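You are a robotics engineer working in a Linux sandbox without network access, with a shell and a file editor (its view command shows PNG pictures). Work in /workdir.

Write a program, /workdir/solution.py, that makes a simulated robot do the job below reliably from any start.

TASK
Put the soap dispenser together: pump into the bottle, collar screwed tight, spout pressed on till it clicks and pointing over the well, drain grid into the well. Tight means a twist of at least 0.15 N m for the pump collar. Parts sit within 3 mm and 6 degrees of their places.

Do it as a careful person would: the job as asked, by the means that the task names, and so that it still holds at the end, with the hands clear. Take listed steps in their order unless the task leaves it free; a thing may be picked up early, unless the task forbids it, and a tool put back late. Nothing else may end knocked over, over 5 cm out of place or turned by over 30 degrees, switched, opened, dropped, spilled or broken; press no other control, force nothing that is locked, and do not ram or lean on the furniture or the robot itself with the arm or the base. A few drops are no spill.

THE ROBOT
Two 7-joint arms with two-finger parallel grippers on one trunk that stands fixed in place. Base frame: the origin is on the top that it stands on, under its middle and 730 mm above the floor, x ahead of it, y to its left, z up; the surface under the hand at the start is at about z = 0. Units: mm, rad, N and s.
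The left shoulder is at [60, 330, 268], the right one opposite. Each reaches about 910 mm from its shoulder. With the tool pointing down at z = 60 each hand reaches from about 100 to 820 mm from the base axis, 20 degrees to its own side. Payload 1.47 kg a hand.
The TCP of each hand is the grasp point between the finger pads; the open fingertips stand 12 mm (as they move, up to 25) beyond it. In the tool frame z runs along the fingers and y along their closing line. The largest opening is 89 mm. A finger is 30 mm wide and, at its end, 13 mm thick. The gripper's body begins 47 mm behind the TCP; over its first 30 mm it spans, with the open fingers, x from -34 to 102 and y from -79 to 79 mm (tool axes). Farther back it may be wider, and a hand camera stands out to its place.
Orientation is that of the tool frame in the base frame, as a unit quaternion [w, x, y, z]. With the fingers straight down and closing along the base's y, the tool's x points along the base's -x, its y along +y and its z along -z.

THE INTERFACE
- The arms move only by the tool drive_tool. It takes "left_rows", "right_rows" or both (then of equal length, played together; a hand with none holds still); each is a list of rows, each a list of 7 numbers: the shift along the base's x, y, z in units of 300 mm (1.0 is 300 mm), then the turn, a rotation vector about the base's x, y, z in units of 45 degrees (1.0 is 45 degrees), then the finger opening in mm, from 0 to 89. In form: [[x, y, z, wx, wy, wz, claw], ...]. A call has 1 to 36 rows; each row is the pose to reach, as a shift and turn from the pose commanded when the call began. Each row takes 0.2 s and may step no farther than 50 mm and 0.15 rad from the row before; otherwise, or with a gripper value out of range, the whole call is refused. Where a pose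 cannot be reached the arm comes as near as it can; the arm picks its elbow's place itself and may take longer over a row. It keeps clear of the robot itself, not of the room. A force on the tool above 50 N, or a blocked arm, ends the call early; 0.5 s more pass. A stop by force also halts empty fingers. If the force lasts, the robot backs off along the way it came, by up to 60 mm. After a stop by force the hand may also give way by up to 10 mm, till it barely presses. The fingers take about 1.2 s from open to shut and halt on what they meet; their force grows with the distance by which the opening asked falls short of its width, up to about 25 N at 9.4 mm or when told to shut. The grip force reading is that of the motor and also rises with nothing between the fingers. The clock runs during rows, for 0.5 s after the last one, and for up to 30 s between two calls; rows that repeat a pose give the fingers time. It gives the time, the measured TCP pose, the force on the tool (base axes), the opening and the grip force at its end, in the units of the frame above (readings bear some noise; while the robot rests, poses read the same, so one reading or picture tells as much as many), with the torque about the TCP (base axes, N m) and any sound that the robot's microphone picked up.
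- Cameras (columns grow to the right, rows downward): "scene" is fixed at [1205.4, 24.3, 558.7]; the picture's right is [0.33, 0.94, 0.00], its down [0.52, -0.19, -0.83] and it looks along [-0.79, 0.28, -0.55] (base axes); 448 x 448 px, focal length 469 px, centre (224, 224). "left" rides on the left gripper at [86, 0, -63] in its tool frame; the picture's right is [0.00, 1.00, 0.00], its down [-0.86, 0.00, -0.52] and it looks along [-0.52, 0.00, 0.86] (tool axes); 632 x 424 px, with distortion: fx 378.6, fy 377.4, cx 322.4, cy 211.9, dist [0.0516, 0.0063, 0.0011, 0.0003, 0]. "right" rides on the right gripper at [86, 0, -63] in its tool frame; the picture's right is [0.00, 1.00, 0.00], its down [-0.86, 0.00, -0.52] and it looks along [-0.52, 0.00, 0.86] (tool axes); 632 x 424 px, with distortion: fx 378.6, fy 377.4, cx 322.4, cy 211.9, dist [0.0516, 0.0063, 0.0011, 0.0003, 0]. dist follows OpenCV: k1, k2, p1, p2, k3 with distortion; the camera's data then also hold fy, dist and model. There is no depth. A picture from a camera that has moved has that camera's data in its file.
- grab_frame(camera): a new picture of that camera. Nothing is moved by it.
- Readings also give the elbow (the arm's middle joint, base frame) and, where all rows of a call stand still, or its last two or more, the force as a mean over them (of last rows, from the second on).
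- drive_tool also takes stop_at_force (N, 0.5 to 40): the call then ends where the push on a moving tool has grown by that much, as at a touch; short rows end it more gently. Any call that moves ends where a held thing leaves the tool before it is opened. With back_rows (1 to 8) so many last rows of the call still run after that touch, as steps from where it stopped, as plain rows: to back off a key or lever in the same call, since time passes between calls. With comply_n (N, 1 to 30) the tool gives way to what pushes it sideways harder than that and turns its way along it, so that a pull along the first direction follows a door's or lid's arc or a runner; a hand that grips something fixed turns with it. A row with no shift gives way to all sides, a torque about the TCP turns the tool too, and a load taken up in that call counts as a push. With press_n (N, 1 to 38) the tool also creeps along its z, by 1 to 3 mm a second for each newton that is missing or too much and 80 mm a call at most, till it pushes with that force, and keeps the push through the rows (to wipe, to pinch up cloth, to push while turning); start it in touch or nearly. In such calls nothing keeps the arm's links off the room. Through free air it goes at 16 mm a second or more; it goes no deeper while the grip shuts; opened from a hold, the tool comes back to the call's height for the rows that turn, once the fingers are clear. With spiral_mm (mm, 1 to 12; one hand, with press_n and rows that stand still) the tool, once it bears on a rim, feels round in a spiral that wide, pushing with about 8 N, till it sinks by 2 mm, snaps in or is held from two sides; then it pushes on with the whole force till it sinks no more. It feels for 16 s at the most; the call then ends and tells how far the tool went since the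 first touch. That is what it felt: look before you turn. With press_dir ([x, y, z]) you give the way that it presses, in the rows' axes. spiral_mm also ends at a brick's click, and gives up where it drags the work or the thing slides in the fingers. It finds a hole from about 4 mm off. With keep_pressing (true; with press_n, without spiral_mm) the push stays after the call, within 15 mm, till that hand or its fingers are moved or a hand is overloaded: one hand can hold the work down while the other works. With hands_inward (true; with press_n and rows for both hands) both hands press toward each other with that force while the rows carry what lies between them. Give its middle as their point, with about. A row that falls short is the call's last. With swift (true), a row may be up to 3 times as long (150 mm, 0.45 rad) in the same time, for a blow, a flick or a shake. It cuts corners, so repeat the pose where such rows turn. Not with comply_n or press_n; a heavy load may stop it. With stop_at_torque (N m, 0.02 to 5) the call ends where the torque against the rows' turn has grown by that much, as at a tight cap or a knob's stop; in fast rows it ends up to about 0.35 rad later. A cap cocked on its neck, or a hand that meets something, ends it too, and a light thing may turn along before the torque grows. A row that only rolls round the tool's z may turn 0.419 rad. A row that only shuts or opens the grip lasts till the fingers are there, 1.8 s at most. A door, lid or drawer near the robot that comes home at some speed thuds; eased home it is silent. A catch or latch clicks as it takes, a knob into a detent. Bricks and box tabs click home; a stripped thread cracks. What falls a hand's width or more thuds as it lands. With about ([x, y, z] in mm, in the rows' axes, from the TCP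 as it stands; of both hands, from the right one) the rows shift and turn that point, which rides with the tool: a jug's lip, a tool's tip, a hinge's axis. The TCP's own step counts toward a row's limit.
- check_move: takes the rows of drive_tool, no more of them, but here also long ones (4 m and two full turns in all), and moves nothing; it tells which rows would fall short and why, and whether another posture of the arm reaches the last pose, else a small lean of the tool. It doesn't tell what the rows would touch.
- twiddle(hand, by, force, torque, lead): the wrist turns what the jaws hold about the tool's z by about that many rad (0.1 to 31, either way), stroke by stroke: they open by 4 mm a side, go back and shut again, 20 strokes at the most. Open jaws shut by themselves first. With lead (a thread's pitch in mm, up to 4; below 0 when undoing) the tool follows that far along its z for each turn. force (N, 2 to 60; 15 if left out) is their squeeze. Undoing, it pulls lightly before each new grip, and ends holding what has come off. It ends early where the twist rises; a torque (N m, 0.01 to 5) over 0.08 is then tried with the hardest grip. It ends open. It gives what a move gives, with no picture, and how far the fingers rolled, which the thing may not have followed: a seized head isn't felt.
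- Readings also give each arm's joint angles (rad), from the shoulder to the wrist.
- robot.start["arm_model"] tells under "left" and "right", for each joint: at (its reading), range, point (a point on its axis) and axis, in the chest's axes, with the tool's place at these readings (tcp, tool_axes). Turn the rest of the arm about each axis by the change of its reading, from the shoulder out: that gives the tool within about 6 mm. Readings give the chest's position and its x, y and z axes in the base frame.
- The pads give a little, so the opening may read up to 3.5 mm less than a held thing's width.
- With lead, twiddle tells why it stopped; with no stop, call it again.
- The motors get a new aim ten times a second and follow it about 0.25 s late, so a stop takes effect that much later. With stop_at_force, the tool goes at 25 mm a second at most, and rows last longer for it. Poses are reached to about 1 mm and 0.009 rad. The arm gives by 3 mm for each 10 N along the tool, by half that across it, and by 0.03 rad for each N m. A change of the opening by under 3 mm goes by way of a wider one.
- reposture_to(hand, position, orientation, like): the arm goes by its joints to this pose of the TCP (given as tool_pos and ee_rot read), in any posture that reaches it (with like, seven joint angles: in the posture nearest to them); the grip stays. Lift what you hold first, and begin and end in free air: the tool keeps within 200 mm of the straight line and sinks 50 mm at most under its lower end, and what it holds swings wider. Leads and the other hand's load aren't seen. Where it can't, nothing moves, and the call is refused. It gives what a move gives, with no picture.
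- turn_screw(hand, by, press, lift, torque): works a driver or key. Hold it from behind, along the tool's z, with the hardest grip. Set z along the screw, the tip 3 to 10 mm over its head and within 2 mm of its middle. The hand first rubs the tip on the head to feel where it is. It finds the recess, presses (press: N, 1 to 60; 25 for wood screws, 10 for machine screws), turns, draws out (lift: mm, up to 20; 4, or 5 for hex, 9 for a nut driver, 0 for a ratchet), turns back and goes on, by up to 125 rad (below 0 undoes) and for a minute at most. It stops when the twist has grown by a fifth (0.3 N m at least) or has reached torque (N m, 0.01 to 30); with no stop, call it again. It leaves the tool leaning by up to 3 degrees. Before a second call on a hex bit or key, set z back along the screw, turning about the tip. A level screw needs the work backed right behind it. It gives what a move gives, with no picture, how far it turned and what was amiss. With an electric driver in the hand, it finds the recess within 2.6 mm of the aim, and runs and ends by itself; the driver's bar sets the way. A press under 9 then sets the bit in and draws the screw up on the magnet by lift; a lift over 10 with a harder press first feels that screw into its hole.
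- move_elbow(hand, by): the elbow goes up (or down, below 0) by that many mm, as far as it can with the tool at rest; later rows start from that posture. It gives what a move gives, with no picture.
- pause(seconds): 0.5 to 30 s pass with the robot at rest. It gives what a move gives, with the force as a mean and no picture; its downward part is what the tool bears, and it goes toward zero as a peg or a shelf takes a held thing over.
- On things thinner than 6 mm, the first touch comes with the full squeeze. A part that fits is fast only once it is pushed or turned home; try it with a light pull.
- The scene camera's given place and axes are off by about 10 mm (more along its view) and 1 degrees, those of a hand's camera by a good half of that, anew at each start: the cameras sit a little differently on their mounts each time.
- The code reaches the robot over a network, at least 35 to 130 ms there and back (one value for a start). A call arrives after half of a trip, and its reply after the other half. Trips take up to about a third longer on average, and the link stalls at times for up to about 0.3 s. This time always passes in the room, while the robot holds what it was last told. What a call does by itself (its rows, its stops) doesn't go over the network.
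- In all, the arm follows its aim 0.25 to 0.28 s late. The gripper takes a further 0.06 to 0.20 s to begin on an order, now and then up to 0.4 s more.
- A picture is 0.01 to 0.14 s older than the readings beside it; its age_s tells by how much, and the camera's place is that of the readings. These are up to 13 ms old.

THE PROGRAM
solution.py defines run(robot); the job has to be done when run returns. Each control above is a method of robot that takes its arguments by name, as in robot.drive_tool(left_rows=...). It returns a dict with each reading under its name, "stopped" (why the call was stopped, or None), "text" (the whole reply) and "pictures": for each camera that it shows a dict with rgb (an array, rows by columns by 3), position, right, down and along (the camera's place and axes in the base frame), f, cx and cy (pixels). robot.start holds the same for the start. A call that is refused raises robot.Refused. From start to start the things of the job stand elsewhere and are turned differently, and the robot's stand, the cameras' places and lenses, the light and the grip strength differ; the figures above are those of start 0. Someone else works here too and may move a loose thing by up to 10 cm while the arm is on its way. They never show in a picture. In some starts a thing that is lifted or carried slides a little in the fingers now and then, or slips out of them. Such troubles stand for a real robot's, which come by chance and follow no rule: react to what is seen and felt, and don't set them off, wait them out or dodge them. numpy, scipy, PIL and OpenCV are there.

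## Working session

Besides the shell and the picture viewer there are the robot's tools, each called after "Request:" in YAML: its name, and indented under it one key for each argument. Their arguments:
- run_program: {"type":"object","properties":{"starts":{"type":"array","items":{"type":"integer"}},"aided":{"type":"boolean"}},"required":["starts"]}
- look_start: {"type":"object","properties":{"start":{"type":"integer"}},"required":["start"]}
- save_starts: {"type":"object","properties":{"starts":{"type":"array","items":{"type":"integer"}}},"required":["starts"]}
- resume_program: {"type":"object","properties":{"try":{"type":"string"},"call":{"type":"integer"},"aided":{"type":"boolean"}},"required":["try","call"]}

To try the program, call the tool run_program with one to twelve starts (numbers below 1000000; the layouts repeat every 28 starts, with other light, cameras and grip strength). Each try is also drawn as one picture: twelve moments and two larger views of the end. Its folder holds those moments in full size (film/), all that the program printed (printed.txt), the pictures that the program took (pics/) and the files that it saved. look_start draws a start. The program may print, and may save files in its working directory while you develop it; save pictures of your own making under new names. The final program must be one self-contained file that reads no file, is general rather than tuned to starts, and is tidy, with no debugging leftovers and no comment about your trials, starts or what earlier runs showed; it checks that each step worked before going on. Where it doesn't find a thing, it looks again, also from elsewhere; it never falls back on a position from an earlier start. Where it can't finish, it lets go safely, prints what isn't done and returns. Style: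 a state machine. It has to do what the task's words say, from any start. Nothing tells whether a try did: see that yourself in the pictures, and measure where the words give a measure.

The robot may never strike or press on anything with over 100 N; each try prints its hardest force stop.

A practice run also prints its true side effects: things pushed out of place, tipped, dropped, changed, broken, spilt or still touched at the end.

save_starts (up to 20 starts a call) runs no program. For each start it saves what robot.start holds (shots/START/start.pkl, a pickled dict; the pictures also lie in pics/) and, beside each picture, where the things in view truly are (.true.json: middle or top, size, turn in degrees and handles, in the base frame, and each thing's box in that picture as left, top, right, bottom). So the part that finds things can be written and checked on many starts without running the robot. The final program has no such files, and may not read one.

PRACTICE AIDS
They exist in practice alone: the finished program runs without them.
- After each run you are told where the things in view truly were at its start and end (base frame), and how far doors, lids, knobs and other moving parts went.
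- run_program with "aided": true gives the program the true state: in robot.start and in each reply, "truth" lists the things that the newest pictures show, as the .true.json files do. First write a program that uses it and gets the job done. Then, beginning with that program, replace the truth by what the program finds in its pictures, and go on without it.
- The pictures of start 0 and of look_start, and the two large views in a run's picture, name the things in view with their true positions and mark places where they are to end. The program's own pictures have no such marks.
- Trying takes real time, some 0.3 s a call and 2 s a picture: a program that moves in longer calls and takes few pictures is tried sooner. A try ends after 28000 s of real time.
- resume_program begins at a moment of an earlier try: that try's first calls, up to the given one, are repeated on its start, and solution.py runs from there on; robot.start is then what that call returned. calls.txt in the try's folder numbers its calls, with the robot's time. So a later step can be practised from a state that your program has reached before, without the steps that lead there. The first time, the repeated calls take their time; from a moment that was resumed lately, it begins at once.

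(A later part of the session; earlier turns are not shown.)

Request:
run_program:
  starts: [0,1,2,3,5,6]
  aided: true

```text
start 0: the program ran to its end; ended at 667 s after 205 calls; force stops 0; side effects: sd spout on the floor; picture: runs/016_start0/film.png
truly, at the start (base frame, mm): soap dispenser middle [609.0, 323.0, 53.0], turned 79.0 degrees; soap pump middle [632.0, 140.0, 73.0], turned 99.0 degrees; drain grid middle [739.0, 443.0, 17.0], turned 87.0 degrees; pump collar middle [737.0, 69.0, 9.0], turned 110.0 degrees; pump spout middle [726.0, 262.0, 12.0], turned 71.0 degrees; egg middle [418.0, 317.0, 26.0], turned 77.0 degrees; egg middle [418.0, 267.0, 26.0], turned 77.0 degrees; side plate middle [420.0, 300.0, 10.0], turned 90.0 degrees; tea towel middle [452.0, -20.0, 3.0]; pump holder middle [632.0, 140.0, 48.0], turned 99.0 degrees; mug middle [170.0, 220.0, 48.0], turned -130.0 degrees; measuring jug middle [200.0, -20.0, 73.0], turned -120.0 degrees
truly, at the end (base frame, mm): soap dispenser middle [611.0, 322.0, 53.0], turned 76.0 degrees; soap pump middle [597.0, 266.0, 81.0], turned 100.0 degrees; drain grid middle [739.0, 443.0, 17.0], turned 87.0 degrees; pump collar middle [597.0, 266.0, 102.0], turned 93.0 degrees; spray bottle trigger middle [502.0, -342.0, 225.0], turned to -0.0 degrees (shut 0.0, open 20.0); pump holder middle [632.0, 140.0, 48.0], turned 99.0 degrees; spray bottle middle [470.0, -360.0, 135.0], turned -150.0 degrees; egg middle [418.0, 317.0, 26.0], turned 77.0 degrees; egg middle [418.0, 267.0, 26.0], turned 77.0 degrees; side plate middle [420.0, 300.0, 10.0], turned 90.0 degrees; kitchen scale middle [240.0, -280.0, 9.0], turned -90.0 degrees
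truly, parts that move: spray bottle trigger turns from 0 (shut) to 20 (open) degrees: -0 at the start, -0 to -0 on the way, -0 at the end
Setback: the spout is not where it was
Setback: the arm was stopped: stopped in row 8 (left hand): the force on the tool changed by as much as was asked; the commanded pose now lies on the row's line, as far along as the tool got
Setback: the arm was stopped: stopped in row 8 (left hand): the force on the tool changed by as much as was asked; the commanded pose now lies on the row's line, as far along as the tool got
Setback: the arm was stopped: stopped in row 8 (left hand): the force on the tool changed by as much as was asked; the commanded pose now lies on the row's line, as far along as the tool got
Setback: the arm was stopped: stopped in row 8 (left hand): the force on the tool changed by as much as was asked; the commanded pose now lies on the row's line, as far along as the tool got
Setback: the arm was stopped: stopped in row 8 (left hand): the force on the tool changed by as much as was asked; the commanded pose now lies on the row's line, as far along as the tool got
Setback: the arm was stopped: stopped in row 7 (left hand): the force on the tool changed by as much as was asked; the commanded pose now lies on the row's line, as far along as the tool got
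Setback: the arm was stopped: stopped in row 8 (left hand): the force on the tool changed by as much as was asked; the commanded pose now lies on the row's line, as far along as the tool got
Setback: the arm was stopped: stopped in row 7 (left hand): the force on the tool changed by as much as was asked; the commanded pose now lies on the row's line, as far along as the tool got
Setback: the arm was stopped: stopped in row 7 (left hand): the force on the tool changed by as much as was asked; the commanded pose now lies on the row's line, as far along as the tool got
Setback: the arm was stopped: stopped in row 6 (left hand): the held thing left the tool; the commanded pose is now the measured one
The spout has slipped out of the fingers.
Setback: the spout was not found
Setback: the spout was not found
Setback: the spout was not found
Not done: spout, grid

start 1: the program ran to its end; ended at 884 s after 257 calls; force stops 0; side effects: sd grid is still touched; picture: runs/016_start1/film.png
truly, at the start (base frame, mm): soap dispenser middle [613.0, 336.0, 53.0], turned 98.0 degrees; soap pump middle [653.0, 99.0, 73.0], turned 83.0 degrees; drain grid middle [732.0, 372.0, 17.0], turned 88.0 degrees; pump collar middle [608.0, -42.0, 9.0], turned 76.0 degrees; pump spout middle [724.0, 179.0, 12.0], turned 86.0 degrees; egg middle [418.0, 317.0, 26.0], turned 77.0 degrees; tea towel middle [452.0, -20.0, 3.0]; egg middle [418.0, 267.0, 26.0], turned 77.0 degrees; side plate middle [420.0, 300.0, 10.0], turned 90.0 degrees; pump holder middle [653.0, 99.0, 48.0], turned 83.0 degrees; measuring jug middle [200.0, -20.0, 73.0], turned -120.0 degrees; spray bottle trigger middle [502.0, -342.0, 225.0], turned to -0.0 degrees (shut 0.0, open 20.0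); spray bottle middle [470.0, -360.0, 135.0], turned -150.0 degrees
truly, at the end (base frame, mm): soap dispenser middle [614.0, 335.0, 53.0], turned 96.0 degrees; soap pump middle [620.0, 277.0, 81.0], turned 96.0 degrees; drain grid middle [736.0, 391.0, 64.0], turned 81.0 degrees; pump collar middle [620.0, 277.0, 102.0], turned 90.0 degrees; pump spout middle [617.0, 299.0, 150.0], turned 96.0 degrees; spray bottle trigger middle [502.0, -342.0, 225.0], turned to -0.0 degrees (shut 0.0, open 20.0); pump holder middle [653.0, 99.0, 48.0], turned 83.0 degrees; egg middle [418.0, 317.0, 26.0], turned 77.0 degrees; side plate middle [420.0, 300.0, 10.0], turned 90.0 degrees; egg middle [418.0, 267.0, 26.0], turned 77.0 degrees; spray bottle middle [470.0, -360.0, 135.0], turned -150.0 degrees; kitchen scale middle [240.0, -280.0, 9.0], turned -90.0 degrees; measuring jug middle [200.0, -20.0, 73.0], turned -120.0 degrees
truly, parts that move: spray bottle trigger turns from 0 (shut) to 20 (open) degrees: -0 at the start, -0 to -0 on the way, -0 at the end
Setback: the arm was stopped: out of reach
Setback: the arm was stopped: out of reach
Setback: the arm was stopped: out of reach
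Setback: the arm was stopped: out of reach
Setback: the arm was stopped: out of reach
Setback: the arm was stopped: out of reach
Setback: the arm was stopped: out of reach
Setback: the arm was stopped: out of reach
Setback: the arm was stopped: out of reach
Setback: the arm was stopped: out of reach
Setback: the arm was stopped: out of reach
Setback: the arm was stopped: out of reach
Setback: the arm was stopped: out of reach
Setback: the arm was stopped: out of reach
Setback: the arm was stopped: out of reach
Setback: the arm was stopped: out of reach
Setback: the arm was stopped: out of reach
Not done: grid

start 2: the program ran to its end; ended at 632 s after 173 calls; force stops 0; side effects: none; picture: runs/016_start2/film.png
truly, at the start (base frame, mm): soap dispenser middle [607.0, 307.0, 53.0], turned 86.0 degrees; soap pump middle [731.0, 81.0, 73.0], turned 81.0 degrees; drain grid middle [664.0, 497.0, 17.0], turned 78.0 degrees; pump collar middle [695.0, -17.0, 9.0], turned 102.0 degrees; pump spout middle [655.0, 144.0, 12.0], turned 78.0 degrees; tea towel middle [452.0, -20.0, 3.0]; egg middle [418.0, 267.0, 26.0], turned 77.0 degrees; egg middle [418.0, 317.0, 26.0], turned 77.0 degrees; side plate middle [420.0, 300.0, 10.0], turned 90.0 degrees; spray bottle trigger middle [502.0, -342.0, 225.0], turned to -0.0 degrees (shut 0.0, open 20.0); measuring jug middle [200.0, -20.0, 73.0], turned -120.0 degrees; mug middle [170.0, 220.0, 48.0], turned -130.0 degrees; pump holder middle [731.0, 81.0, 48.0], turned 81.0 degrees; spray bottle middle [470.0, -360.0, 135.0], turned -150.0 degrees; kitchen scale middle [240.0, -280.0, 9.0], turned -90.0 degrees
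truly, at the end (base frame, mm): soap dispenser middle [612.0, 306.0, 53.0], turned 81.0 degrees; soap pump middle [603.0, 249.0, 81.0], turned 81.0 degrees; drain grid middle [617.0, 343.0, 25.0], turned 80.0 degrees; pump collar middle [602.0, 249.0, 102.0], turned 63.0 degrees; pump spout middle [605.0, 272.0, 150.0], turned 84.0 degrees; spray bottle trigger middle [502.0, -342.0, 225.0], turned to -0.0 degrees (shut 0.0, open 20.0); spray bottle middle [470.0, -360.0, 135.0], turned -150.0 degrees; egg middle [418.0, 317.0, 26.0], turned 77.0 degrees; pump holder middle [731.0, 82.0, 48.0], turned 81.0 degrees; egg middle [418.0, 267.0, 26.0], turned 77.0 degrees; side plate middle [420.0, 300.0, 10.0], turned 90.0 degrees; kitchen scale middle [240.0, -280.0, 9.0], turned -90.0 degrees
truly, parts that move: spray bottle trigger turns from 0 (shut) to 20 (open) degrees: -0 at the start, -0 to -0 on the way, -0 at the end
Setback: the spout is not where it was
Setback: the spout is not where it was
Setback: the spout is not where it was
Setback: the spout is not where it was

start 3: the program ran to its end; ended at 678 s after 205 calls; force stops 0; side effects: none; picture: runs/016_start3/film.png
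truly, at the start (base frame, mm): soap dispenser middle [623.0, 348.0, 53.0], turned 88.0 degrees; soap pump middle [606.0, 73.0, 73.0], turned 87.0 degrees; drain grid middle [734.0, 332.0, 17.0], turned 82.0 degrees; pump collar middle [759.0, 77.0, 9.0], turned 103.0 degrees; pump spout middle [645.0, 182.0, 12.0], turned 72.0 degrees; egg middle [418.0, 317.0, 26.0], turned 77.0 degrees; egg middle [418.0, 267.0, 26.0], turned 77.0 degrees; side plate middle [420.0, 300.0, 10.0], turned 90.0 degrees; tea towel middle [452.0, -20.0, 3.0]; pump holder middle [606.0, 73.0, 48.0], turned 87.0 degrees; spray bottle trigger middle [502.0, -342.0, 225.0], turned to -0.0 degrees (shut 0.0, open 20.0); measuring jug middle [200.0, -20.0, 73.0], turned -120.0 degrees; mug middle [170.0, 220.0, 48.0], turned -130.0 degrees; spray bottle middle [470.0, -360.0, 135.0], turned -150.0 degrees; kitchen scale middle [240.0, -280.0, 9.0], turned -90.0 degrees
truly, at the end (base frame, mm): soap dispenser middle [623.0, 348.0, 53.0], turned 87.0 degrees; soap pump middle [621.0, 290.0, 81.0], turned 118.0 degrees; drain grid middle [734.0, 332.0, 17.0], turned 82.0 degrees; pump collar middle [620.0, 290.0, 102.0], turned 89.0 degrees; pump spout middle [620.0, 312.0, 150.0], turned 91.0 degrees; spray bottle trigger middle [502.0, -342.0, 225.0], turned to -0.0 degrees (shut 0.0, open 20.0); spray bottle middle [470.0, -360.0, 135.0], turned -150.0 degrees; egg middle [418.0, 317.0, 26.0], turned 77.0 degrees; egg middle [418.0, 267.0, 26.0], turned 77.0 degrees; pump holder middle [606.0, 73.0, 48.0], turned 87.0 degrees; side plate middle [420.0, 300.0, 10.0], turned 90.0 degrees; kitchen scale middle [240.0, -280.0, 9.0], turned -90.0 degrees; measuring jug middle [200.0,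 -20.0, 73.0], turned -120.0 degrees
truly, parts that move: spray bottle trigger turns from 0 (shut) to 20 (open) degrees: -0 at the start, -0 to -0 on the way, -0 at the end
Setback: the spout is not where it was
Setback: the spout is not where it was
Setback: the spout is not where it was
Setback: the spout is not where it was
Setback: the spout is not where it was
Setback: the spout is not where it was
Setback: the spout is not where it was
Setback: the spout is not where it was
Setback: the spout is not where it was
Setback: the spout is not where it was
Setback: the spout does not sit right
Setback: the spout does not sit right
Setback: the spout does not sit right
Setback: the spout does not sit right
Not done: spout, grid

start 5: the program ran to its end; ended at 448 s after 129 calls; force stops 0; side effects: none; picture: runs/016_start5/film.png
truly, at the start (base frame, mm): soap dispenser middle [627.0, 269.0, 53.0], turned 90.0 degrees; soap pump middle [697.0, 91.0, 73.0], turned 112.0 degrees; drain grid middle [656.0, 495.0, 17.0], turned 80.0 degrees; pump collar middle [618.0, -23.0, 9.0], turned 126.0 degrees; pump spout middle [711.0, 189.0, 12.0], turned 104.0 degrees; egg middle [418.0, 317.0, 26.0], turned 77.0 degrees; tea towel middle [452.0, -20.0, 3.0]; pump holder middle [697.0, 91.0, 48.0], turned 112.0 degrees; egg middle [418.0, 267.0, 26.0], turned 77.0 degrees; side plate middle [420.0, 300.0, 10.0], turned 90.0 degrees; measuring jug middle [200.0, -20.0, 73.0], turned -120.0 degrees; mug middle [170.0, 220.0, 48.0], turned -130.0 degrees
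truly, at the end (base frame, mm): soap dispenser middle [627.0, 268.0, 53.0], turned 90.0 degrees; soap pump middle [626.0, 210.0, 81.0], turned 118.0 degrees; drain grid middle [628.0, 306.0, 25.0], turned 90.0 degrees; pump collar middle [626.0, 210.0, 102.0], turned 134.0 degrees; pump spout middle [626.0, 233.0, 150.0], turned 90.0 degrees; spray bottle trigger middle [502.0, -342.0, 225.0], turned to -0.0 degrees (shut 0.0, open 20.0); spray bottle middle [470.0, -360.0, 135.0], turned -150.0 degrees; pump holder middle [697.0, 91.0, 48.0], turned 112.0 degrees; egg middle [418.0, 317.0, 26.0], turned 77.0 degrees; egg middle [418.0, 267.0, 26.0], turned 77.0 degrees; side plate middle [420.0, 300.0, 10.0], turned 90.0 degrees; kitchen scale middle [240.0, -280.0, 9.0], turned -90.0 degrees; measuring jug middle [200.0, -20.0, 73.0], turned -120.0 degrees
truly, parts that move: spray bottle trigger turns from 0 (shut) to 20 (open) degrees: -0 at the start, -0 to -0 on the way, -0 at the end

start 6: the program ran to its end; ended at 697 s after 156 calls; force stops 0; side effects: none; picture: runs/016_start6/film.png
truly, at the start (base frame, mm): soap dispenser middle [626.0, 284.0, 53.0], turned 90.0 degrees; soap pump middle [657.0, 88.0, 73.0], turned 99.0 degrees; drain grid middle [743.0, 345.0, 17.0], turned 95.0 degrees; pump collar middle [729.0, 80.0, 9.0], turned 76.0 degrees; pump spout middle [743.0, 188.0, 12.0], turned 97.0 degrees; egg middle [418.0, 317.0, 26.0], turned 77.0 degrees; side plate middle [420.0, 300.0, 10.0], turned 90.0 degrees; egg middle [418.0, 267.0, 26.0], turned 77.0 degrees; measuring jug middle [200.0, -20.0, 73.0], turned -120.0 degrees; tea towel middle [452.0, -20.0, 3.0]; spray bottle middle [470.0, -360.0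, 135.0], turned -150.0 degrees; pump holder middle [657.0, 88.0, 48.0], turned 99.0 degrees; mug middle [170.0, 220.0, 48.0], turned -130.0 degrees; kitchen scale middle [240.0, -280.0, 9.0], turned -90.0 degrees
truly, at the end (base frame, mm): soap dispenser middle [628.0, 285.0, 53.0], turned 85.0 degrees; soap pump middle [623.0, 227.0, 81.0], turned 114.0 degrees; drain grid middle [743.0, 345.0, 17.0], turned 95.0 degrees; pump collar middle [623.0, 227.0, 102.0], turned 65.0 degrees; pump spout middle [712.0, 117.0, 12.0], turned 108.0 degrees; spray bottle trigger middle [502.0, -341.0, 225.0], turned to -0.0 degrees (shut 0.0, open 20.0); spray bottle middle [470.0, -360.0, 135.0], turned -150.0 degrees; egg middle [418.0, 317.0, 26.0], turned 77.0 degrees; pump holder middle [657.0, 88.0, 48.0], turned 99.0 degrees; egg middle [418.0, 267.0, 26.0], turned 77.0 degrees; side plate middle [420.0, 300.0, 10.0], turned 90.0 degrees; kitchen scale middle [240.0, -280.0, 9.0], turned -90.0 degrees; measuring jug middle [200.0, -20.0, 73.0], turned -120.0 degrees
truly, parts that move: spray bottle trigger turns from 0 (shut) to 20 (open) degrees: -0 at the start, -0 to -0 on the way, -0 at the end
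Setback: the arm was stopped: stopped in row 1 (left hand): the held thing left the tool; the commanded pose is now the measured one
The collar has slipped out of the fingers.
Setback: the spout is not where it was
Setback: there is no room to take the spout
Setback: there is no room to take the spout
Setback: there is no room to take the spout
Setback: there is no room to take the spout
Setback: there is no room to take the spout
Setback: there is no room to take the spout
Setback: there is no room to take the spout
Setback: there is no room to take the spout
Setback: there is no room to take the spout
Setback: there is no room to take the spout
Setback: there is no room to take the spout
Setback: there is no room to take the spout
Not done: spout, grid
```

```bash
cd /workdir; cat > dev/lg.sh <<'EOF'
#!/bin/bash
# lg.sh RUN START from-pattern [to-pattern] [keepJ]
f=/workdir/runs/$1_start$2/log.txt
sed -n "/$3/,/${4:-^end real}/p" $f | sed "s/stopped in row \([0-9]*\) (left hand): the force on the tool c.*/FSTOP\1/; s/ real [0-9]*//; s/, /,/g; s/  */ /g" | { [ -z "$5" ] && sed "s/J \[[^]]*\]//" || cat; } | cut -c1-${W:-175}
EOF
chmod +x dev/lg.sh; tail -qn1 runs/016_*/log.txt; head -12 runs/016_start5/log.txt | grep time; dev/lg.sh 016 5 "== pick pump"
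```

```text
end real 1072
end real 1289
end real 915
end real 1018
end real 683
end real 1086
== pick pump
 #19 drive9 t59 [693.7 92. 200.2] h-20.0 l7.9 F [-0.3,0.09,0.02] Tz 0.02 gap 36.6 0.0  
 #20 look v09_pump_pick
 fit pump credit 0.94 [696.93 90.9 6. ] yaw 22.1 tilt 0.0 TRUE [697. 91.] z[6.0,139.0] yaw 112.0 tilt 0
 #21 drive8 t61 [694.9 91.5 172.5] h-20.0 l7.9 F [-0.33,-0.07,0.13] Tz 0.04 gap 36.6 0.0  
 #22 look v10_pump_pick
 fit pump credit 0.92 [696.71 90.71 6. ] yaw 22.1 tilt 0.0 TRUE [697. 91.] z[6.0,139.0] yaw 112.0 tilt 0
 #23 drive12 t64 [695.4 91.5 127.6] h-20.0 l7.9 F [-0.16,-0.16,-0.09] Tz -0.02 gap 36.6 0.1  
 #24 drive3 t66 [694.1 91.2 127.5] h-20.0 l7.9 F [0.01,0.06,-0.54] Tz 0.0 gap 36.6 0.0  
 approach miss [ 0.39 0.32 -0.05 0.09 -0.09 -0.01]
 #25 drive3 t67 [694.1 91.2 127.4] h-20.0 l7.9 F [0.13,-0.2,0.09] Tz 0.0 gap 14.1 25.6  
== carry pump
 #26 drive20 t72 [693.2 91.4 289.8] h-20.0 l7.9 F [-0.55,0.44,0.23] Tz -0.02 gap 14.1 25.5  
 #27 drive8 t74 [623.6 211.4 236.9] h-12.2 l8.1 F [-0.29,0.03,-0.22] Tz -0.02 gap 14.1 26.2  
 #28 drive3 t75 [623.6 211.3 235.7] h-12.2 l8.1 F [0.41,0.26,0.0] Tz -0.01 gap 14.1 25.9  
== align pump
 #29 look v11_pump_align
 fit pump credit 0.89 [628.2 210.26 114.47] yaw 29.9 tilt 1.4 TRUE [626. 211.] z[114.0,247.0] yaw 119.0 tilt 0
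 grip [-12.36 -0.08 120.69] axis [ 6.64 0.24 -56.91]
 fit dispenser credit 0.96 [627.09 268.65 0. ] yaw 90.1 tilt 0.0 TRUE [627. 269.] z[0.0,105.0] yaw 90.0 tilt 0
== insert pump
 #30 drive22 t83 [624.5 211.2 178.7] h-12.2 l6.9 F [0.13,-0.35,0.03] Tz -0.01 gap 14.1 26.2  
 #31 drive3 t84 [625.9 211.6 177.8] h-12.1 l6.6 F [-0.29,-0.07,-0.31] Tz -0.01 gap 14.1 26.0  
 approach miss [-0.33 -0.19 0.51 0.09 -0.07 0.1 ]
 #32 drive36 t92 [626.1 212. 136.7] h-12.1 l6.5 F [-1.0,-0.2,1.0] Tz -0.04 gap 14.1 25.7  FSTOP36
== release pump
 #33 drive3 t94 [626.1 211.9 136.7] h-11.8 l6.5 F [-0.16,-0.06,0.12] Tz 0.02 gap 25.4 0.0  
== inspect pump
 #34 drive7 t96 [625.6 210.7 186.8] h-11.8 l6.5 F [0.0,0.06,0.26] Tz 0.01 gap 25.4 0.1  
 #35 drive6 t98 [640.1 257.9 220.8] h0.2 l8.1 F [-0.01,0.21,0.13] Tz 0.01 gap 88.8 0.1  
 #36 look v12_pump_inspect
 #37 drive20 t102 [626.5 272.2 221.1] h90.2 l8.3 F [0.15,0.1,-0.27] Tz 0.0 gap 88.8 0.0  
 #38 look v13_pump_inspect
 fit dispenser credit 0.91 [626.77 268.75 0. ] yaw 90.4 tilt 0.0 TRUE [627. 269.] z[0.0,105.0] yaw 90.0 tilt 0
 fit pump credit 0.95 [628.08 211.31 15.92] yaw 30.3 tilt 0.1 TRUE [628. 211.] z[15.0,148.0] yaw 120.0 tilt 0
 fitted pump [ 0.54 -0.88 0.92] angle 0.1
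== survey collar
 #39 drive22 t108 [666.3 360. 303.8] h0.2 l22.1 F [0.08,0.29,0.33] Tz 0.01 gap 88.8 0.0  
 #40 look v14_collar_survey
 #41 drive12 t115 [667.8 98.8 303.2] h0.2 l22.1 F [0.17,-0.26,-0.08] Tz 0.0 gap 88.8 0.0  
 #42 look v15_collar_survey
 scores ['dispenser 0.96','holder 0.63','grid 0.91','collar 0.04','spout 0.80','dispenser 0.98','holder 1.00','grid 0.43','collar 1.00','spout 0.83']
 found dispenser [627.22 269.2 0. ] yaw 90.1 tilt 0.0 TRUE [627. 269.] z[0.0,105.0] yaw 90.0 tilt 0
 found grid [656.28 495.47 0. ] yaw 80.0 tilt 0.0 TRUE [656. 495.] z[0.0,34.0] yaw 80.0 tilt 0
 found collar [618.63 -23.12 0. ] yaw -0.7 tilt 0.0 TRUE [618. -23.] z[0.0,17.0] yaw 126.0 tilt 0
 found spout [716.32 166.85 0. ] yaw 103.5 tilt 0.0 TRUE [716.44 167.17] z[0.0,24.0] yaw 104.0 tilt 0
 found holder [697.02 90.84 0. ] yaw 22.1 tilt 0.0 TRUE [697. 91.] z[0.0,96.0] yaw 112.0 tilt 0
== pick collar
 #43 drive10 t125 [616.5 -22.4 190.5] h-19.7 l-0.1 F [-0.37,0.01,0.0] Tz -0.02 gap 58.1 0.0  
 #44 drive21 t130 [618.1 -24.1 99.3] h-19.6 l-0.1 F [0.0,0.22,0.04] Tz -0.03 gap 58.1 0.1  
 #45 look v16_collar_pick
 fit collar credit 1.00 [618.19 -23.33 0. ] yaw -0.7 tilt 0.0 TRUE [618. -23.] z[0.0,17.0] yaw 126.0 tilt 0
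 #46 drive12 t133 [617.6 -23.7 54. ] h-19.6 l-0.1 F [-0.04,-0.23,-0.15] Tz -0.01 gap 58.1 0.0  
 #47 look v17_collar_pick
 fit collar credit 1.00 [617.48 -23.18 0. ] yaw -0.7 tilt 0.0 TRUE [618. -23.] z[0.0,17.0] yaw 126.0 tilt 0
 #48 drive8 t136 [616.9 -22.7 27.5] h-19.6 l-0.1 F [0.23,0.06,-0.05] Tz -0.01 gap 58.1 0.0  
 #49 drive3 t137 [617.2 -22.8 26.5] h-20.0 l-0.1 F [0.19,0.1,-0.3] Tz -0.01 gap 58.1 0.0  
 approach miss [ 0.28 -0.38 0.26 -0.02 -0.11 0.04]
 #50 drive3 t138 [617.3 -22.8 26.4] h-20.0 l-0.1 F [-0.08,0.1,0.19] Tz 0.03 gap 36.0 24.8  
== carry collar
 #51 drive11 t141 [618.2 -23.8 98.5] h-20.0 l-0.1 F [0.19,0.16,0.15] Tz 0.0 gap 36.0 25.0  
 #52 drive14 t145 [626.9 210.6 193.9] h-4.5 l0.1 F [-0.32,0.37,0.09] Tz 0.03 gap 36.0 25.3  
 #53 drive4 t146 [626.4 210.6 185.4] h-4.5 l0.1 F [0.29,0.26,-0.02] Tz 0.0 gap 36.0 25.6  
== align collar
 #54 look v18_collar_align
 fit collar credit 0.98 [628.16 210.51 160.19] yaw 14.9 tilt 0.3 TRUE [627. 211.] z[159.0,176.0] yaw 141.0 tilt 0
 grip [ 1.71 -0.14 25.21] axis [ -0.2 0.1 -57.3]
 fit dispenser credit 0.90 [627.01 268.74 0. ] yaw 90.0 tilt 0.0 TRUE [627. 269.] z[0.0,105.0] yaw 90.0 tilt 0
== insert collar
 #55 drive17 t152 [626. 210.3 140.4] h-4.5 l0.0 F [0.0,0.29,-0.09] Tz -0.01 gap 36.0 25.4  
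 #56 drive3 t153 [625.8 210.4 141.5] h-4.5 l0.1 F [0.12,0.1,-0.05] Tz 0.03 gap 36.0 25.1  
 approach miss [-0.4 0.36 -0.28 0.15 0.31 0.11]
 #57 drive17 t156 [625.7 210.6 129.3] h-4.5 l0.1 F [-0.6,1.0,0.0] Tz 0.05 gap 36.0 25.5  FSTOP14
== release collar
 #58 drive3 t158 [625.3 209.8 129. ] h-4.5 l0.1 F [0.0,0.14,0.07] Tz 0.03 gap 48.1 0.1  
== inspect collar
 #59 drive7 t160 [624.6 211.3 180.3] h-4.5 l0.1 F [0.1,0.12,-0.4] Tz -0.01 gap 48.1 0.2  
 #60 drive6 t161 [640.1 258.7 223. ] h0.3 l7.7 F [0.14,0.24,0.15] Tz 0.03 gap 88.6 0.0  
 #61 look v19_collar_inspect
 #62 drive20 t166 [627. 272.4 221.6] h90.2 l7.9 F [0.04,0.29,0.02] Tz -0.03 gap 88.6 0.0  
 #63 look v20_collar_inspect
 fit dispenser credit 0.94 [626.9 268.3 0. ] yaw 90.3 tilt 0.0 TRUE [627. 268.] z[0.0,105.0] yaw 90.0 tilt 0
 fit collar credit 0.93 [627.51 210.41 103.63] yaw 15.2 tilt 0.1 TRUE [627. 210.] z[103.0,120.0] yaw 142.0 tilt 0
 fitted collar [ 0.1 -0.26 0.63] angle 0.1
== screw collar
 #64 drive22 t172 [625.2 209.4 189.6] h-11.9 l-0.3 F [-0.28,-0.43,-0.22] Tz 0.03 gap 54.1 0.0  
 #65 drive3 t174 [625.5 209.5 185. ] h-11.9 l-0.3 F [0.32,-0.08,0.03] Tz 0.04 gap 54.1 0.0  
 #66 look v21_collar_screw
 fit dispenser credit 0.98 [626.5 268.32 0. ] yaw 90.1 tilt 0.0 TRUE [627. 268.] z[0.0,105.0] yaw 90.0 tilt 0
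 #67 drive14 t177 [626. 210.1 129.6] h-11.9 l-0.3 F [-0.21,-0.18,-0.35] Tz 0.01 gap 54.1 0.1  
 approach miss [ 0.56 0.22 0.16 -0.04 -0.34 0.01]
 #68 twidd t220 [627.1 210.5 125.4] h-120.0 l-0.3 F [0.0,0.17,0.27] Tz 0.03 gap 54.1 0.0  ['fingers rolled: 11.31','strokes: 5']
 #69 drive16 t223 [627.2 210.8 125.4] h-20.1 l-0.2 F [0.8,-0.1,0.0] Tz 0.03 gap 54.1 0.0  
 #70 twidd t262 [626.1 210.9 122.3] h-43.4 l-0.1 F [-0.09,-0.05,-0.23] Tz -0.01 gap 54.1 0.0  the twist at the wrist rose to the torque asked for ['fingers rolled: 7.226','str
 #71 drive6 t264 [626.4 211.4 122.5] h-14.0 l-0.3 F [0.2,-0.5,-0.8] Tz -0.01 gap 54.1 0.1  
 #72 twidd t277 [626. 210.7 122.4] h-30.4 l0.1 F [0.11,-0.07,-0.08] Tz -0.01 gap 54.1 0.1  the twist at the wrist rose to the torque asked for ['fingers rolled: 0.017','stroke
 #73 drive4 t278 [626.2 210.4 122.2] h-13.1 l0.1 F [0.0,0.4,0.6] Tz 0.02 gap 54.1 0.1  
== inspect collar
 #74 drive9 t281 [626.5 210.5 185.5] h-12.3 l0.0 F [0.09,-0.24,-0.07] Tz -0.01 gap 54.1 0.1  
 #75 drive7 t283 [641.7 258.3 221.7] h-0.2 l8.3 F [0.48,-0.13,-0.04] Tz 0.01 gap 88.9 0.1  
 #76 look v22_collar_inspect
 #77 drive20 t287 [626.8 272.7 220.9] h89.8 l7.9 F [0.32,-0.16,-0.13] Tz 0.02 gap 88.9 0.0  
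 #78 look v23_collar_inspect
 fit dispenser credit 0.93 [626.42 268.14 0. ] yaw 89.7 tilt 0.0 TRUE [626. 268.] z[0.0,105.0] yaw 90.0 tilt 0
 fit collar credit 0.99 [626.35 210.23 94.63] yaw 89.7 tilt 0.4 TRUE [626. 210.] z[94.0,111.0] yaw 134.0 tilt 0
 fitted collar [ 0.09 -0.2 -8.37] angle 0.4
== survey spout
 #79 drive22 t293 [667.5 360.5 303.3] h-0.0 l22.0 F [0.19,0.32,-0.18] Tz -0.01 gap 88.9 0.0  
 #80 look v24_spout_survey
 #81 drive12 t299 [667.3 100.5 303.3] h-0.1 l22.0 F [0.15,-0.17,-0.06] Tz 0.01 gap 88.9 0.0  
 #82 look v25_spout_survey
 scores ['dispenser 0.99','holder 0.60','grid 0.92','spout 0.83','dispenser 0.98','holder 1.00','grid 0.39','spout 0.77']
 found dispenser [626.6 268.08 0. ] yaw 89.7 tilt 0.0 TRUE [626. 268.] z[0.0,105.0] yaw 90.0 tilt 0
 found grid [656.32 495.71 0. ] yaw 79.9 tilt 0.0 TRUE [656. 495.] z[0.0,34.0] yaw 80.0 tilt 0
 found spout [717.03 166.46 0. ] yaw 101.6 tilt 0.0 TRUE [716.44 167.17] z[0.0,24.0] yaw 104.0 tilt 0
 found holder [696.98 90.69 0. ] yaw 22.0 tilt 0.0 TRUE [697. 91.] z[0.0,96.0] yaw 112.0 tilt 0
== pick spout
 #83 drive25 t323 [717.3 167. 188.7] h101.5 l-3.8 F [0.18,0.07,-0.26] Tz 0.05 gap 48.2 0.0  
 #84 drive20 t328 [717.1 167.2 100.8] h101.4 l-3.8 F [0.37,-0.28,-0.4] Tz 0.03 gap 48.2 0.1  
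 #85 look v26_spout_pick
 fit spout credit 0.68 [717.06 165.95 0. ] yaw 101.1 tilt 0.0 TRUE [716.44 167.17] z[0.0,24.0] yaw 104.0 tilt 0
 #86 drive12 t331 [717.3 166.8 56.2] h100.9 l-3.8 F [0.21,-0.29,0.06] Tz -0.02 gap 48.2 0.0  
 #87 look v27_spout_pick
 fit spout credit 0.92 [717.34 165.48 0. ] yaw 103.8 tilt 0.0 TRUE [716.44 167.17] z[0.0,24.0] yaw 104.0 tilt 0
 #88 drive8 t334 [718.1 166.7 28.8] h104.0 l-3.8 F [0.04,0.15,0.11] Tz 0.0 gap 48.2 0.1  
 approach miss [-0.19 0.13 0.62 -0.19 -0.04 -0.03]
 #89 drive3 t336 [718.1 166.7 28.9] h104.0 l-3.8 F [-0.25,0.16,0.17] Tz 0.0 gap 26.0 25.6  
== carry spout
 #90 drive11 t338 [718. 166.4 101.5] h104.0 l-3.8 F [-0.26,-0.14,0.22] Tz 0.0 gap 26.0 26.1  
 #91 drive10 t341 [627.5 211.3 219.5] h89.7 l-3.9 F [-0.51,0.4,-0.24] Tz 0.01 gap 26.0 26.3  
 #92 drive9 t343 [627.7 211.3 186.9] h89.8 l-3.9 F [0.06,-0.05,-0.05] Tz 0.02 gap 26.0 25.9  
== align spout
 #93 look v28_spout_align
 fit spout credit 0.94 [626.88 210.91 159.12] yaw 89.4 tilt 0.7 TRUE [627. 211.5] z[158.0,184.0] yaw 90.0 tilt 3
 grip [ 1.49 0.51 27.75] axis [ -4.3 -2.19 -57.1 ]
 fit dispenser credit 0.93 [626.34 267.42 0. ] yaw 89.7 tilt 0.0 TRUE [626. 268.] z[0.0,105.0] yaw 90.0 tilt 0
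== insert spout
 #94 drive5 t347 [626.2 209.9 179.5] h89.8 l-4.3 F [0.21,0.22,-0.28] Tz -0.02 gap 26.0 26.0  
 approach miss [ 0.37 0.11 0.28 -0.01 0.01 0.23]
 #95 drive17 t350 [626.6 209.8 165.9] h89.6 l-4.3 F [-1.5,-0.8,0.6] Tz 0.04 gap 26.0 26.2  FSTOP15
== press spout
== release spout
 #96 drive3 t352 [626.6 209.8 165.9] h89.6 l-4.3 F [-0.16,-0.18,0.22] Tz -0.02 gap 38.1 0.2  
== inspect spout
 #97 drive7 t354 [627.3 209.6 216.4] h89.8 l-4.3 F [-0.45,-0.01,0.43] Tz 0.03 gap 38.1 0.0  
 #98 drive6 t356 [626.1 271.6 221.7] h89.8 l7.8 F [0.03,0.34,0.24] Tz 0.0 gap 88.9 0.0  
 #99 look v29_spout_inspect
 #100 drive20 t361 [639.7 257.8 221. ] h-0.2 l8.1 F [0.07,0.03,0.0] Tz 0.0 gap 88.9 0.0  
 #101 look v30_spout_inspect
 fit dispenser credit 0.94 [625.98 268.1 0. ] yaw 89.8 tilt 0.0 TRUE [627. 268.] z[0.0,105.0] yaw 90.0 tilt 0
 fit spout credit 0.87 [625.4 210.08 138.28] yaw 89.7 tilt 0.5 TRUE [626. 210.5] z[138.0,162.0] yaw 90.0 tilt 0
 fitted spout [-0.02 0.4 0.28] angle 0.5
== survey grid
 #102 drive8 t365 [668. 359.7 302.7] h0.1 l21.7 F [0.3,0.29,0.26] Tz 0.02 gap 88.9 0.0  
 #103 look v31_grid_survey
 #104 drive12 t371 [667.4 100.5 303.6] h0.1 l21.8 F [0.39,-0.09,-0.4] Tz 0.01 gap 88.9 0.1  
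 #105 look v32_grid_survey
 scores ['dispenser 0.98','holder 0.53','grid 0.91','dispenser 0.99','holder 1.00','grid 0.41']
 found dispenser [626.32 268.62 0. ] yaw 89.6 tilt 0.0 TRUE [627. 268.] z[0.0,105.0] yaw 90.0 tilt 0
 found grid [656.27 495.5 0. ] yaw 80.0 tilt 0.0 TRUE [656. 495.] z[0.0,34.0] yaw 80.0 tilt 0
 found holder [696.94 90.94 0. ] yaw 22.1 tilt 0.0 TRUE [697. 91.] z[0.0,96.0] yaw 112.0 tilt 0
== pick grid
 #106 drive22 t380 [657.7 503.2 203.6] h80.2 l-20.1 F [0.16,0.14,0.24] Tz 0.02 gap 44.0 0.0  
 #107 drive20 t385 [657.4 501.5 114.5] h80.2 l-20.1 F [-0.02,0.24,0.04] Tz 0.03 gap 44.0 0.1  
 #108 look v33_grid_pick
 fit grid credit 0.85 [656.14 494.99 0. ] yaw 80.0 tilt 0.0 TRUE [656. 495.] z[0.0,34.0] yaw 80.0 tilt 0
 #109 drive12 t388 [656.7 500.4 70.5] h80.2 l-20.1 F [0.07,0.35,0.04] Tz 0.03 gap 44.0 0.1  
 #110 look v34_grid_pick
 fit grid credit 0.85 [656.34 494.66 0. ] yaw 79.9 tilt 0.0 TRUE [656. 495.] z[0.0,34.0] yaw 80.0 tilt 0
 #111 drive8 t391 [656.7 501.4 42.8] h80.2 l-20.1 F [0.08,0.29,-0.01] Tz -0.01 gap 44.0 0.0  
 #112 drive3 t392 [656.5 500.4 42.8] h80.0 l-20.1 F [0.01,0.12,0.03] Tz 0.02 gap 44.0 0.1  
 #113 drive3 t394 [657.5 499.3 42.8] h80.0 l-20.0 F [0.48,-0.1,-0.14] Tz 0.0 gap 44.0 0.0  
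 approach miss [-0.14 1.07 -0.37 0.05 0.18 -0.14]
 #114 drive3 t395 [657.5 499.3 42.9] h80.0 l-20.0 F [-0.01,0.01,-0.06] Tz 0.01 gap 21.9 25.6  
== carry grid
 #115 drive11 t398 [657.2 500.8 114.9] h80.0 l-20.0 F [-0.13,0.02,0.01] Tz 0.02 gap 21.9 25.6  
 #116 drive13 t401 [627.2 346.1 250.5] h89.8 l-19.9 F [-0.18,-0.49,-0.46] Tz 0.03 gap 21.9 25.9  
 #117 drive32 t408 [627.3 346.6 105.5] h89.8 l-19.9 F [-0.25,-0.13,-0.32] Tz 0.0 gap 21.9 25.9  
== align grid
 #118 look v35_grid_align
 fit grid credit 0.85 [627.61 341.66 56.45] yaw 89.6 tilt 0.4 TRUE [627. 343.] z[56.0,90.0] yaw 90.0 tilt 0
 grip [12.09 0.22 47.79] axis [-19.14 0.17 -54.01]
 fit dispenser credit 0.90 [627.23 265.9 0. ] yaw 89.6 tilt 0.0 TRUE [627. 268.] z[0.0,105.0] yaw 90.0 tilt 0
 #119 drive12 t418 [627.8 308.4 96.8] h89.7 l-19.4 F [0.24,-0.09,-0.21] Tz -0.01 gap 21.9 25.7  
 #120 look v36_grid_align
 fit grid credit 0.85 [627.96 303.99 47.6 ] yaw 89.6 tilt 0.2 TRUE [628. 305.] z[47.0,82.0] yaw 90.0 tilt 1
 grip [12.17 0.13 47.88] axis [-19.13 0.15 -54.01]
 fit dispenser credit 0.98 [626.55 267.06 0. ] yaw 89.5 tilt 0.0 TRUE [627. 268.] z[0.0,105.0] yaw 90.0 tilt 0
== insert grid
 #121 drive5 t426 [627.2 309.8 90.7] h89.7 l-19.4 F [0.02,-0.02,-0.51] Tz 0.0 gap 21.9 25.8  
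 approach miss [-0.58 -0.03 0.49 -0.13 -0.09 -0.07]
 #122 drive34 t433 [627.8 310.3 57.6] h89.8 l-19.6 F [-0.9,0.0,1.3] Tz -0.03 gap 21.9 26.7  FSTOP32
== release grid
 #123 drive3 t434 [627.9 309.4 57.5] h89.8 l-19.6 F [-0.12,0.06,0.3] Tz 0.04 gap 34.0 0.2  
== inspect grid
 #124 drive10 t437 [628.4 344.9 112.6] h89.8 l-19.6 F [-0.21,0.35,0.05] Tz -0.04 gap 34.0 0.0  
 #125 drive10 t439 [626.1 271.3 221.4] h89.3 l8.3 F [0.06,-0.07,0.54] Tz -0.01 gap 88.9 0.1  
 #126 look v37_grid_inspect
 #127 drive20 t444 [640.4 256.4 221.8] h-0.8 l8.3 F [0.03,0.33,0.11] Tz -0.02 gap 88.9 0.1  
 #128 look v38_grid_inspect
 fit dispenser credit 0.94 [626.21 267.93 0. ] yaw 89.7 tilt 0.0 TRUE [627. 268.] z[0.0,105.0] yaw 90.0 tilt 0
 fit grid credit 0.98 [627.82 306.3 7.6 ] yaw 89.7 tilt 1.0 TRUE [628. 306.] z[8.0,42.0] yaw 90.0 tilt 0
 fitted grid [ 0.18 -1.43 -0.4 ] angle 1.0
== finish 
 #129 drive8 t448 [667.5 358.7 303.2] h0.0 l22.3 F [0.05,0.44,0.12] Tz 0.0 gap 88.9 0.1  
end
```

```bash
cd /workdir; echo S0; dev/lg.sh 016 0 "== survey spout" | awk '/== survey/{n++} n<=2' | grep -v "found [dhg]" | head -52; echo ...; grep -n -B14 -A6 "held thing" runs/016_start0/log.txt | sed "s/J \[[^]]*\]//; s/  */ /g" | cut -c1-170 | head -30
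```

```text
S0
== survey spout
 #81 drive20 t296 [668.8 361. 302. ] h0.2 l21.7 F [0.11,-0.01,-0.06] Tz -0.04 gap 88.9 0.1  
 #82 look v25_spout_survey
 #83 drive12 t303 [667.4 102.4 302.7] h0.2 l21.7 F [0.15,0.09,-0.14] Tz 0.01 gap 88.9 0.0  
 #84 look v26_spout_survey
 scores ['dispenser 0.98','holder 0.99','grid 0.99','spout 0.92','dispenser 0.92','holder 0.98','grid 0.31','spout 0.86']
 found spout [718.78 240. 0. ] yaw 70.9 tilt 0.0 TRUE [718.67 240.73] z[0.0,24.0] yaw 71.0 tilt 0
== pick spout
 #85 drive15 t311 [719.3 240. 186.6] h48.7 l-0.1 F [-0.08,0.27,0.05] Tz 0.02 gap 47.6 0.1  
 #86 drive20 t316 [718.7 240.3 100.5] h48.7 l-0.0 F [0.04,-0.2,0.04] Tz 0.0 gap 47.6 0.1  
 #87 look v27_spout_pick
 fit spout credit 0.84 [718.52 240.53 0. ] yaw 70.7 tilt 0.0 TRUE [718.67 240.73] z[0.0,24.0] yaw 71.0 tilt 0
 #88 drive12 t319 [718.2 238.7 54.3] h48.7 l-0.0 F [-0.25,0.05,-0.15] Tz 0.02 gap 47.6 0.1  
 #89 look v28_spout_pick
 fit spout credit 0.00 [718.64 240.75 0. ] yaw 71.3 tilt 0.0 TRUE [726.94 154.28] z[0.0,24.0] yaw 48.0 tilt 0
!! SETBACK the spout is not where it was
== recover spout
 #90 drive7 t322 [719.7 238.9 98.8] h48.7 l-0.0 F [-0.09,-0.08,0.33] Tz 0.03 gap 47.6 0.1  
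== survey spout
 #91 drive17 t326 [668.1 359.7 301.4] h-0.1 l22.1 F [-0.03,0.18,-0.06] Tz -0.02 gap 47.6 0.0  
 #92 look v29_spout_survey
 #93 drive12 t331 [666. 100.2 302.9] h0.0 l22.1 F [0.0,-0.42,0.05] Tz -0.02 gap 47.6 0.0  
 #94 look v30_spout_survey
 scores ['dispenser 0.99','holder 0.98','grid 0.99','spout 0.89','dispenser 0.92','holder 0.97','grid 0.37','spout 0.83']
 found spout [727.05 154.5 0. ] yaw 47.9 tilt 0.0 TRUE [726.94 154.28] z[0.0,24.0] yaw 48.0 tilt 0
== pick spout
 #95 drive15 t340 [728.6 156.7 188.5] h47.3 l-5.1 F [-0.07,0.09,0.09] Tz 0.0 gap 47.6 0.0  
 #96 drive20 t344 [728.9 154.8 101.8] h47.9 l-7.1 F [-0.24,-0.09,0.0] Tz 0.0 gap 47.6 0.0  
 #97 look v31_spout_pick
 fit spout credit 0.81 [726.17 154.43 0. ] yaw 47.5 tilt 0.0 TRUE [726.94 154.28] z[0.0,24.0] yaw 48.0 tilt 0
 #98 drive12 t348 [728.5 155.7 56.9] h47.5 l-7.7 F [-0.05,0.13,-0.11] Tz 0.01 gap 47.6 0.2  
 #99 look v32_spout_pick
 fit spout credit 0.85 [725.76 154.13 0. ] yaw 47.6 tilt 0.0 TRUE [726.94 154.28] z[0.0,24.0] yaw 48.0 tilt 0
 #100 drive8 t350 [726.6 155.6 29.1] h47.5 l-7.7 F [-0.09,-0.35,-0.13] Tz 0.02 gap 47.6 0.0  
 approach miss [ 0.75 0.26 0.24 0.02 0.49 -0. ]
 #101 drive3 t352 [727. 155.3 29.9] h47.5 l-7.8 F [0.25,-0.12,0.57] Tz 0.03 gap 25.9 24.9  
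== carry spout
 #102 drive11 t355 [727.4 157.4 102.2] h47.4 l-7.0 F [0.33,0.35,0.13] Tz 0.0 gap 25.9 24.9  
 #103 drive12 t358 [598.3 269.5 217.2] h76.0 l-7.7 F [-0.66,0.24,-0.16] Tz 0.03 gap 25.9 25.0  
 #104 drive9 t360 [599.2 267.5 192.4] h76.0 l-7.6 F [0.7,1.4,0.5] Tz 0.02 gap 25.9 24.4  FSTOP8
!! SETBACK the arm was stopped: FSTOP8
== recover spout
 #105 drive3 t361 [599.2 267.2 192.6] h76.0 l-7.7 F [-0.04,0.4,0.24] Tz 0.03 gap 25.9 24.6  
...
307- #160 drive9 t525 [596.7 267.2 197.7] h75.8 l-7.8 F [0.2, -0.7, 1.2] Tz 0.0 gap 25.4 24.9 stopped in row 7 (left hand): the force on the tool changed by as much 
308-!! SETBACK the arm was stopped: stopped in row 7 (left hand): the force on the tool changed by as much as was asked; the commanded pose now lies on the row's line, as
309-== recover spout real 830
310- #161 drive3 t527 [596.7 267.4 197.7] h75.8 l-7.8 F [0.19, -0.41, 0.87] Tz 0.01 gap 25.4 24.6 
311-== survey spout real 831
312- #162 drive20 t531 [669. 360.1 303.4] h0.0 l22.1 F [-0.03, 0.07, -0.42] Tz 0.01 gap 25.4 24.7 
313- #163 look v49_spout_survey
314- #164 drive12 t537 [667.5 100.4 302.7] h0.0 l22.3 F [0.1, -0.27, -0.33] Tz 0.01 gap 25.4 24.9 
315- #165 look v50_spout_survey
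316- scores ['dispenser 0.80', 'holder 0.98', 'grid 0.97', 'dispenser 0.92', 'holder 0.67', 'grid 0.33']
317- found dispenser [610.8 322.1 0. ] yaw 76.1 tilt 0.0 TRUE [611. 322.] z[0.0, 105.0] yaw 76.0 tilt 0
318- found holder [632.19 139.34 0. ] yaw 9.6 tilt 0.0 TRUE [632. 140.] z[0.0, 96.0] yaw 99.0 tilt 0
319- found grid [738.89 443.47 0. ] yaw 86.8 tilt 0.0 TRUE [739. 443.] z[0.0, 34.0] yaw 87.0 tilt 0
320-== carry spout real 848
321: #166 drive20 t541 [655. 132.4 287. ] h14.7 l17.2 F [-0.6, 0.0, 0.2] Tz -0.02 gap 0.0 20.6 stopped in row 6 (left hand): the held thing left the tool; the comman ['he
322:!! SETBACK the arm was stopped: stopped in row 6 (left hand): the held thing left the tool; the commanded pose is now the measured one
323-== recover spout real 851
324- #167 drive3 t542 [655. 131.3 286.7] h14.4 l17.2 F [0.18, -0.13, 0.13] Tz 0.02 gap 0.0 20.3 ['heard: thud']
325- #168 drive3 t544 [655.1 131.3 286.6] h14.4 l17.2 F [0.1, -0.13, -0.1] Tz -0.01 gap 40.0 0.0 
326-== survey spout real 854
327- #169 drive11 t547 [666.5 359.4 304.3] h-0.1 l21.7 F [-0.18, 0.13, 0.14] Tz -0.01 gap 40.0 0.0 
328- #170 look v51_spout_survey
```

```bash
cd /workdir; echo S1; W=200 dev/lg.sh 016 1 "== pick grid" "^end" J | head -22;  echo S6; grep -n -B12 -A14 "held thing" runs/016_start6/log.txt | sed "s/J \[[^]]*\]//; s/  */ /g" | cut -c1-170 | head -30
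```

```text
S1
== pick grid
 #109 drive23 t373 [732.8 376.8 203.7] h87.8 l-19.5 F [-0.02,0.14,-0.05] Tz -0.03 gap 43.6 0.1 J [-0.2 0.8 -0.1 0.9 0.4 1.5 1.3] 
 #110 drive20 t377 [733.1 376.7 115.7] h88.3 l-19.7 F [0.33,0.2,0.14] Tz 0.0 gap 43.6 0.0 J [-0.1 0.9 -0.1 1. 0.4 1.3 1.2] 
 #111 look v33_grid_pick
 fit grid credit 0.83 [731.79 371.53 0. ] yaw 88.0 tilt 0.0 TRUE [732. 372.] z[0.0,34.0] yaw 88.0 tilt 0
 #112 drive12 t381 [733. 376.1 71.5] h88.3 l-19.7 F [0.4,-0.08,-0.22] Tz -0.02 gap 43.6 0.0 J [-0.1 1. -0.1 1.1 0.4 1.2 1.2] 
 #113 look v34_grid_pick
 fit grid credit 0.81 [731.78 371.29 0. ] yaw 88.0 tilt 0.0 TRUE [732. 372.] z[0.0,34.0] yaw 88.0 tilt 0
 #114 drive8 t384 [732.4 376.7 43.2] h88.3 l-19.7 F [0.22,-0.16,0.2] Tz -0.01 gap 43.6 0.0 J [-0.1 1. -0.1 1.1 0.4 1.2 1.2] 
 #115 drive3 t386 [732.1 376.7 43.5] h87.9 l-20.1 F [-0.04,0.11,-0.05] Tz 0.03 gap 43.6 0.1 J [-0.1 1. -0.1 1.1 0.4 1.2 1.2] 
 #116 drive3 t387 [732.5 377.7 42.3] h87.9 l-20.1 F [-0.26,-0.02,0.34] Tz 0.02 gap 43.6 0.1 J [-0.2 1. -0.1 1.1 0.4 1.2 1.2] 
 approach miss [-0.52 -0.61 0.13 0.12 -0.19 0.15]
 #117 drive3 t389 [732.4 377.7 42.3] h87.9 l-20.1 F [0.05,-0.1,0.18] Tz 0.01 gap 22.1 27.4 J [-0.2 1. -0.1 1.1 0.4 1.2 1.2] 
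== carry grid
 #118 drive11 t392 [731.9 377. 113.5] h87.9 l-20.1 F [0.17,-0.2,-0.53] Tz 0.03 gap 22.1 27.6 J [-0.2 0.9 -0.1 1. 0.4 1.3 1.2] 
 #119 drive12 t394 [604.8 415.3 254.7] h96.0 l-20.1 F [-0.25,-0.22,-0.22] Tz 0.0 gap 22.1 28.5 J [-0.2 0.3 -0.1 1.6 0.4 1.3 1.3] 
 #120 drive32 t401 [604.3 414.4 104.7] h95.9 l-20.2 F [0.09,-0.13,-0.03] Tz 0.02 gap 22.1 28.4 J [-0.2 0.5 -0.1 1.8 0.5 1. 1.1] 
== align grid
 #121 look v35_grid_align
 fit grid credit 0.88 [603.06 414.61 38.61] yaw 96.5 tilt 37.7 TRUE [605. 409.] z[62.0,97.0] yaw 96.0 tilt 0
 grip [23.09 -1.42 61.92] axis [-48.53 0.01 -30.46]
 fit dispenser credit 0.68 [612.52 333.38 0. ] yaw 95.5 tilt 0.0 TRUE [614. 335.] z[0.0,105.0] yaw 96.0 tilt 0
S6
80- #44 drive8 t134 [729.5 80.9 189.1] h9.8 l5.7 F [0.03, 0.15, 0.12] Tz -0.03 gap 57.4 0.1 
81- #45 drive20 t139 [730. 80.6 98.9] h9.9 l1.8 F [0.06, 0.05, -0.34] Tz 0.0 gap 57.4 0.0 
82- #46 look v16_collar_pick
83- fit collar credit 0.97 [728.46 80.03 0. ] yaw -2.4 tilt 0.0 TRUE [729. 80.] z[0.0, 17.0] yaw 76.0 tilt 0
84- #47 drive12 t142 [727.9 80.1 53.6] h9.9 l1.8 F [0.4, 0.02, -0.11] Tz 0.0 gap 57.4 0.1 
85- #48 look v17_collar_pick
86- fit collar credit 0.93 [728.11 80.09 0. ] yaw -2.4 tilt 0.0 TRUE [729. 80.] z[0.0, 17.0] yaw 76.0 tilt 0
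87- #49 drive8 t145 [727.9 79.9 26.3] h9.8 l0.4 F [0.06, -0.15, -0.26] Tz -0.03 gap 57.4 0.0 
88- approach miss [0.21 0.19 0.46 0.07 0.47 0.24]
89- #50 drive3 t147 [727.7 80. 26.2] h9.9 l0.3 F [0.08, 0.1, 0.12] Tz 0.0 gap 35.5 27.5 
90-== carry collar real 214
91- #51 drive11 t150 [728.4 80.8 97.9] h9.9 l1.7 F [-0.05, -0.08, 0.1] Tz 0.0 gap 0.2 8.7 
92: #52 drive12 t150 [728.4 80.8 98. ] h9.9 l1.7 F [-0.3, -0.2, 0.9] Tz -0.03 gap 0.2 20.8 stopped in row 1 (left hand): the held thing left the tool; the comman 
93:!! SETBACK the arm was stopped: stopped in row 1 (left hand): the held thing left the tool; the commanded pose is now the measured one
94-== recover collar real 218
95- #53 drive3 t152 [728.2 80.8 97.9] h9.9 l1.7 F [-0.01, -0.17, -0.03] Tz 0.02 gap 0.2 21.6 
96- #54 drive3 t154 [728.2 80.9 97.8] h9.9 l1.7 F [-0.01, -0.1, 0.06] Tz -0.02 gap 39.9 0.1 
97-== survey collar real 222
98- #55 drive17 t158 [665.3 362.2 304.1] h0.1 l21.7 F [-0.2, 0.47, 0.21] Tz 0.03 gap 39.9 0.1 
99- #56 look v18_collar_survey
100- #57 drive12 t165 [669.1 99.4 304.6] h0.1 l22.0 F [0.64, -0.38, 0.57] Tz -0.04 gap 39.9 0.0 
101- #58 look v19_collar_survey
102- scores ['dispenser 1.00', 'holder 0.52', 'grid 1.00', 'collar 0.97', 'spout 0.92', 'dispenser 0.97', 'holder 0.96', 'grid 0.96', 'collar 0.87', 'spout 0.92']
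103- found dispenser [626.1 283.84 0. ] yaw 89.7 tilt 0.0 TRUE [626. 284.] z[0.0, 105.0] yaw 90.0 tilt 0
104- found grid [743.07 344.69 0. ] yaw 94.9 tilt 0.0 TRUE [743. 345.] z[0.0, 34.0] yaw 95.0 tilt 0
105- found spout [746.46 165.54 0. ] yaw 96.2 tilt 0.0 TRUE [745.74 165.67] z[0.0, 24.0] yaw 97.0 tilt 0
106- found holder [657.66 87.93 0. ] yaw 9.5 tilt 0.0 TRUE [657. 88.] z[0.0, 96.0] yaw 99.0 tilt 0
107- found collar [714.81 118.11 0. ] yaw 0.3 tilt 0.0 TRUE [714. 118.] z[0.0, 17.0] yaw 113.0 tilt 0
```

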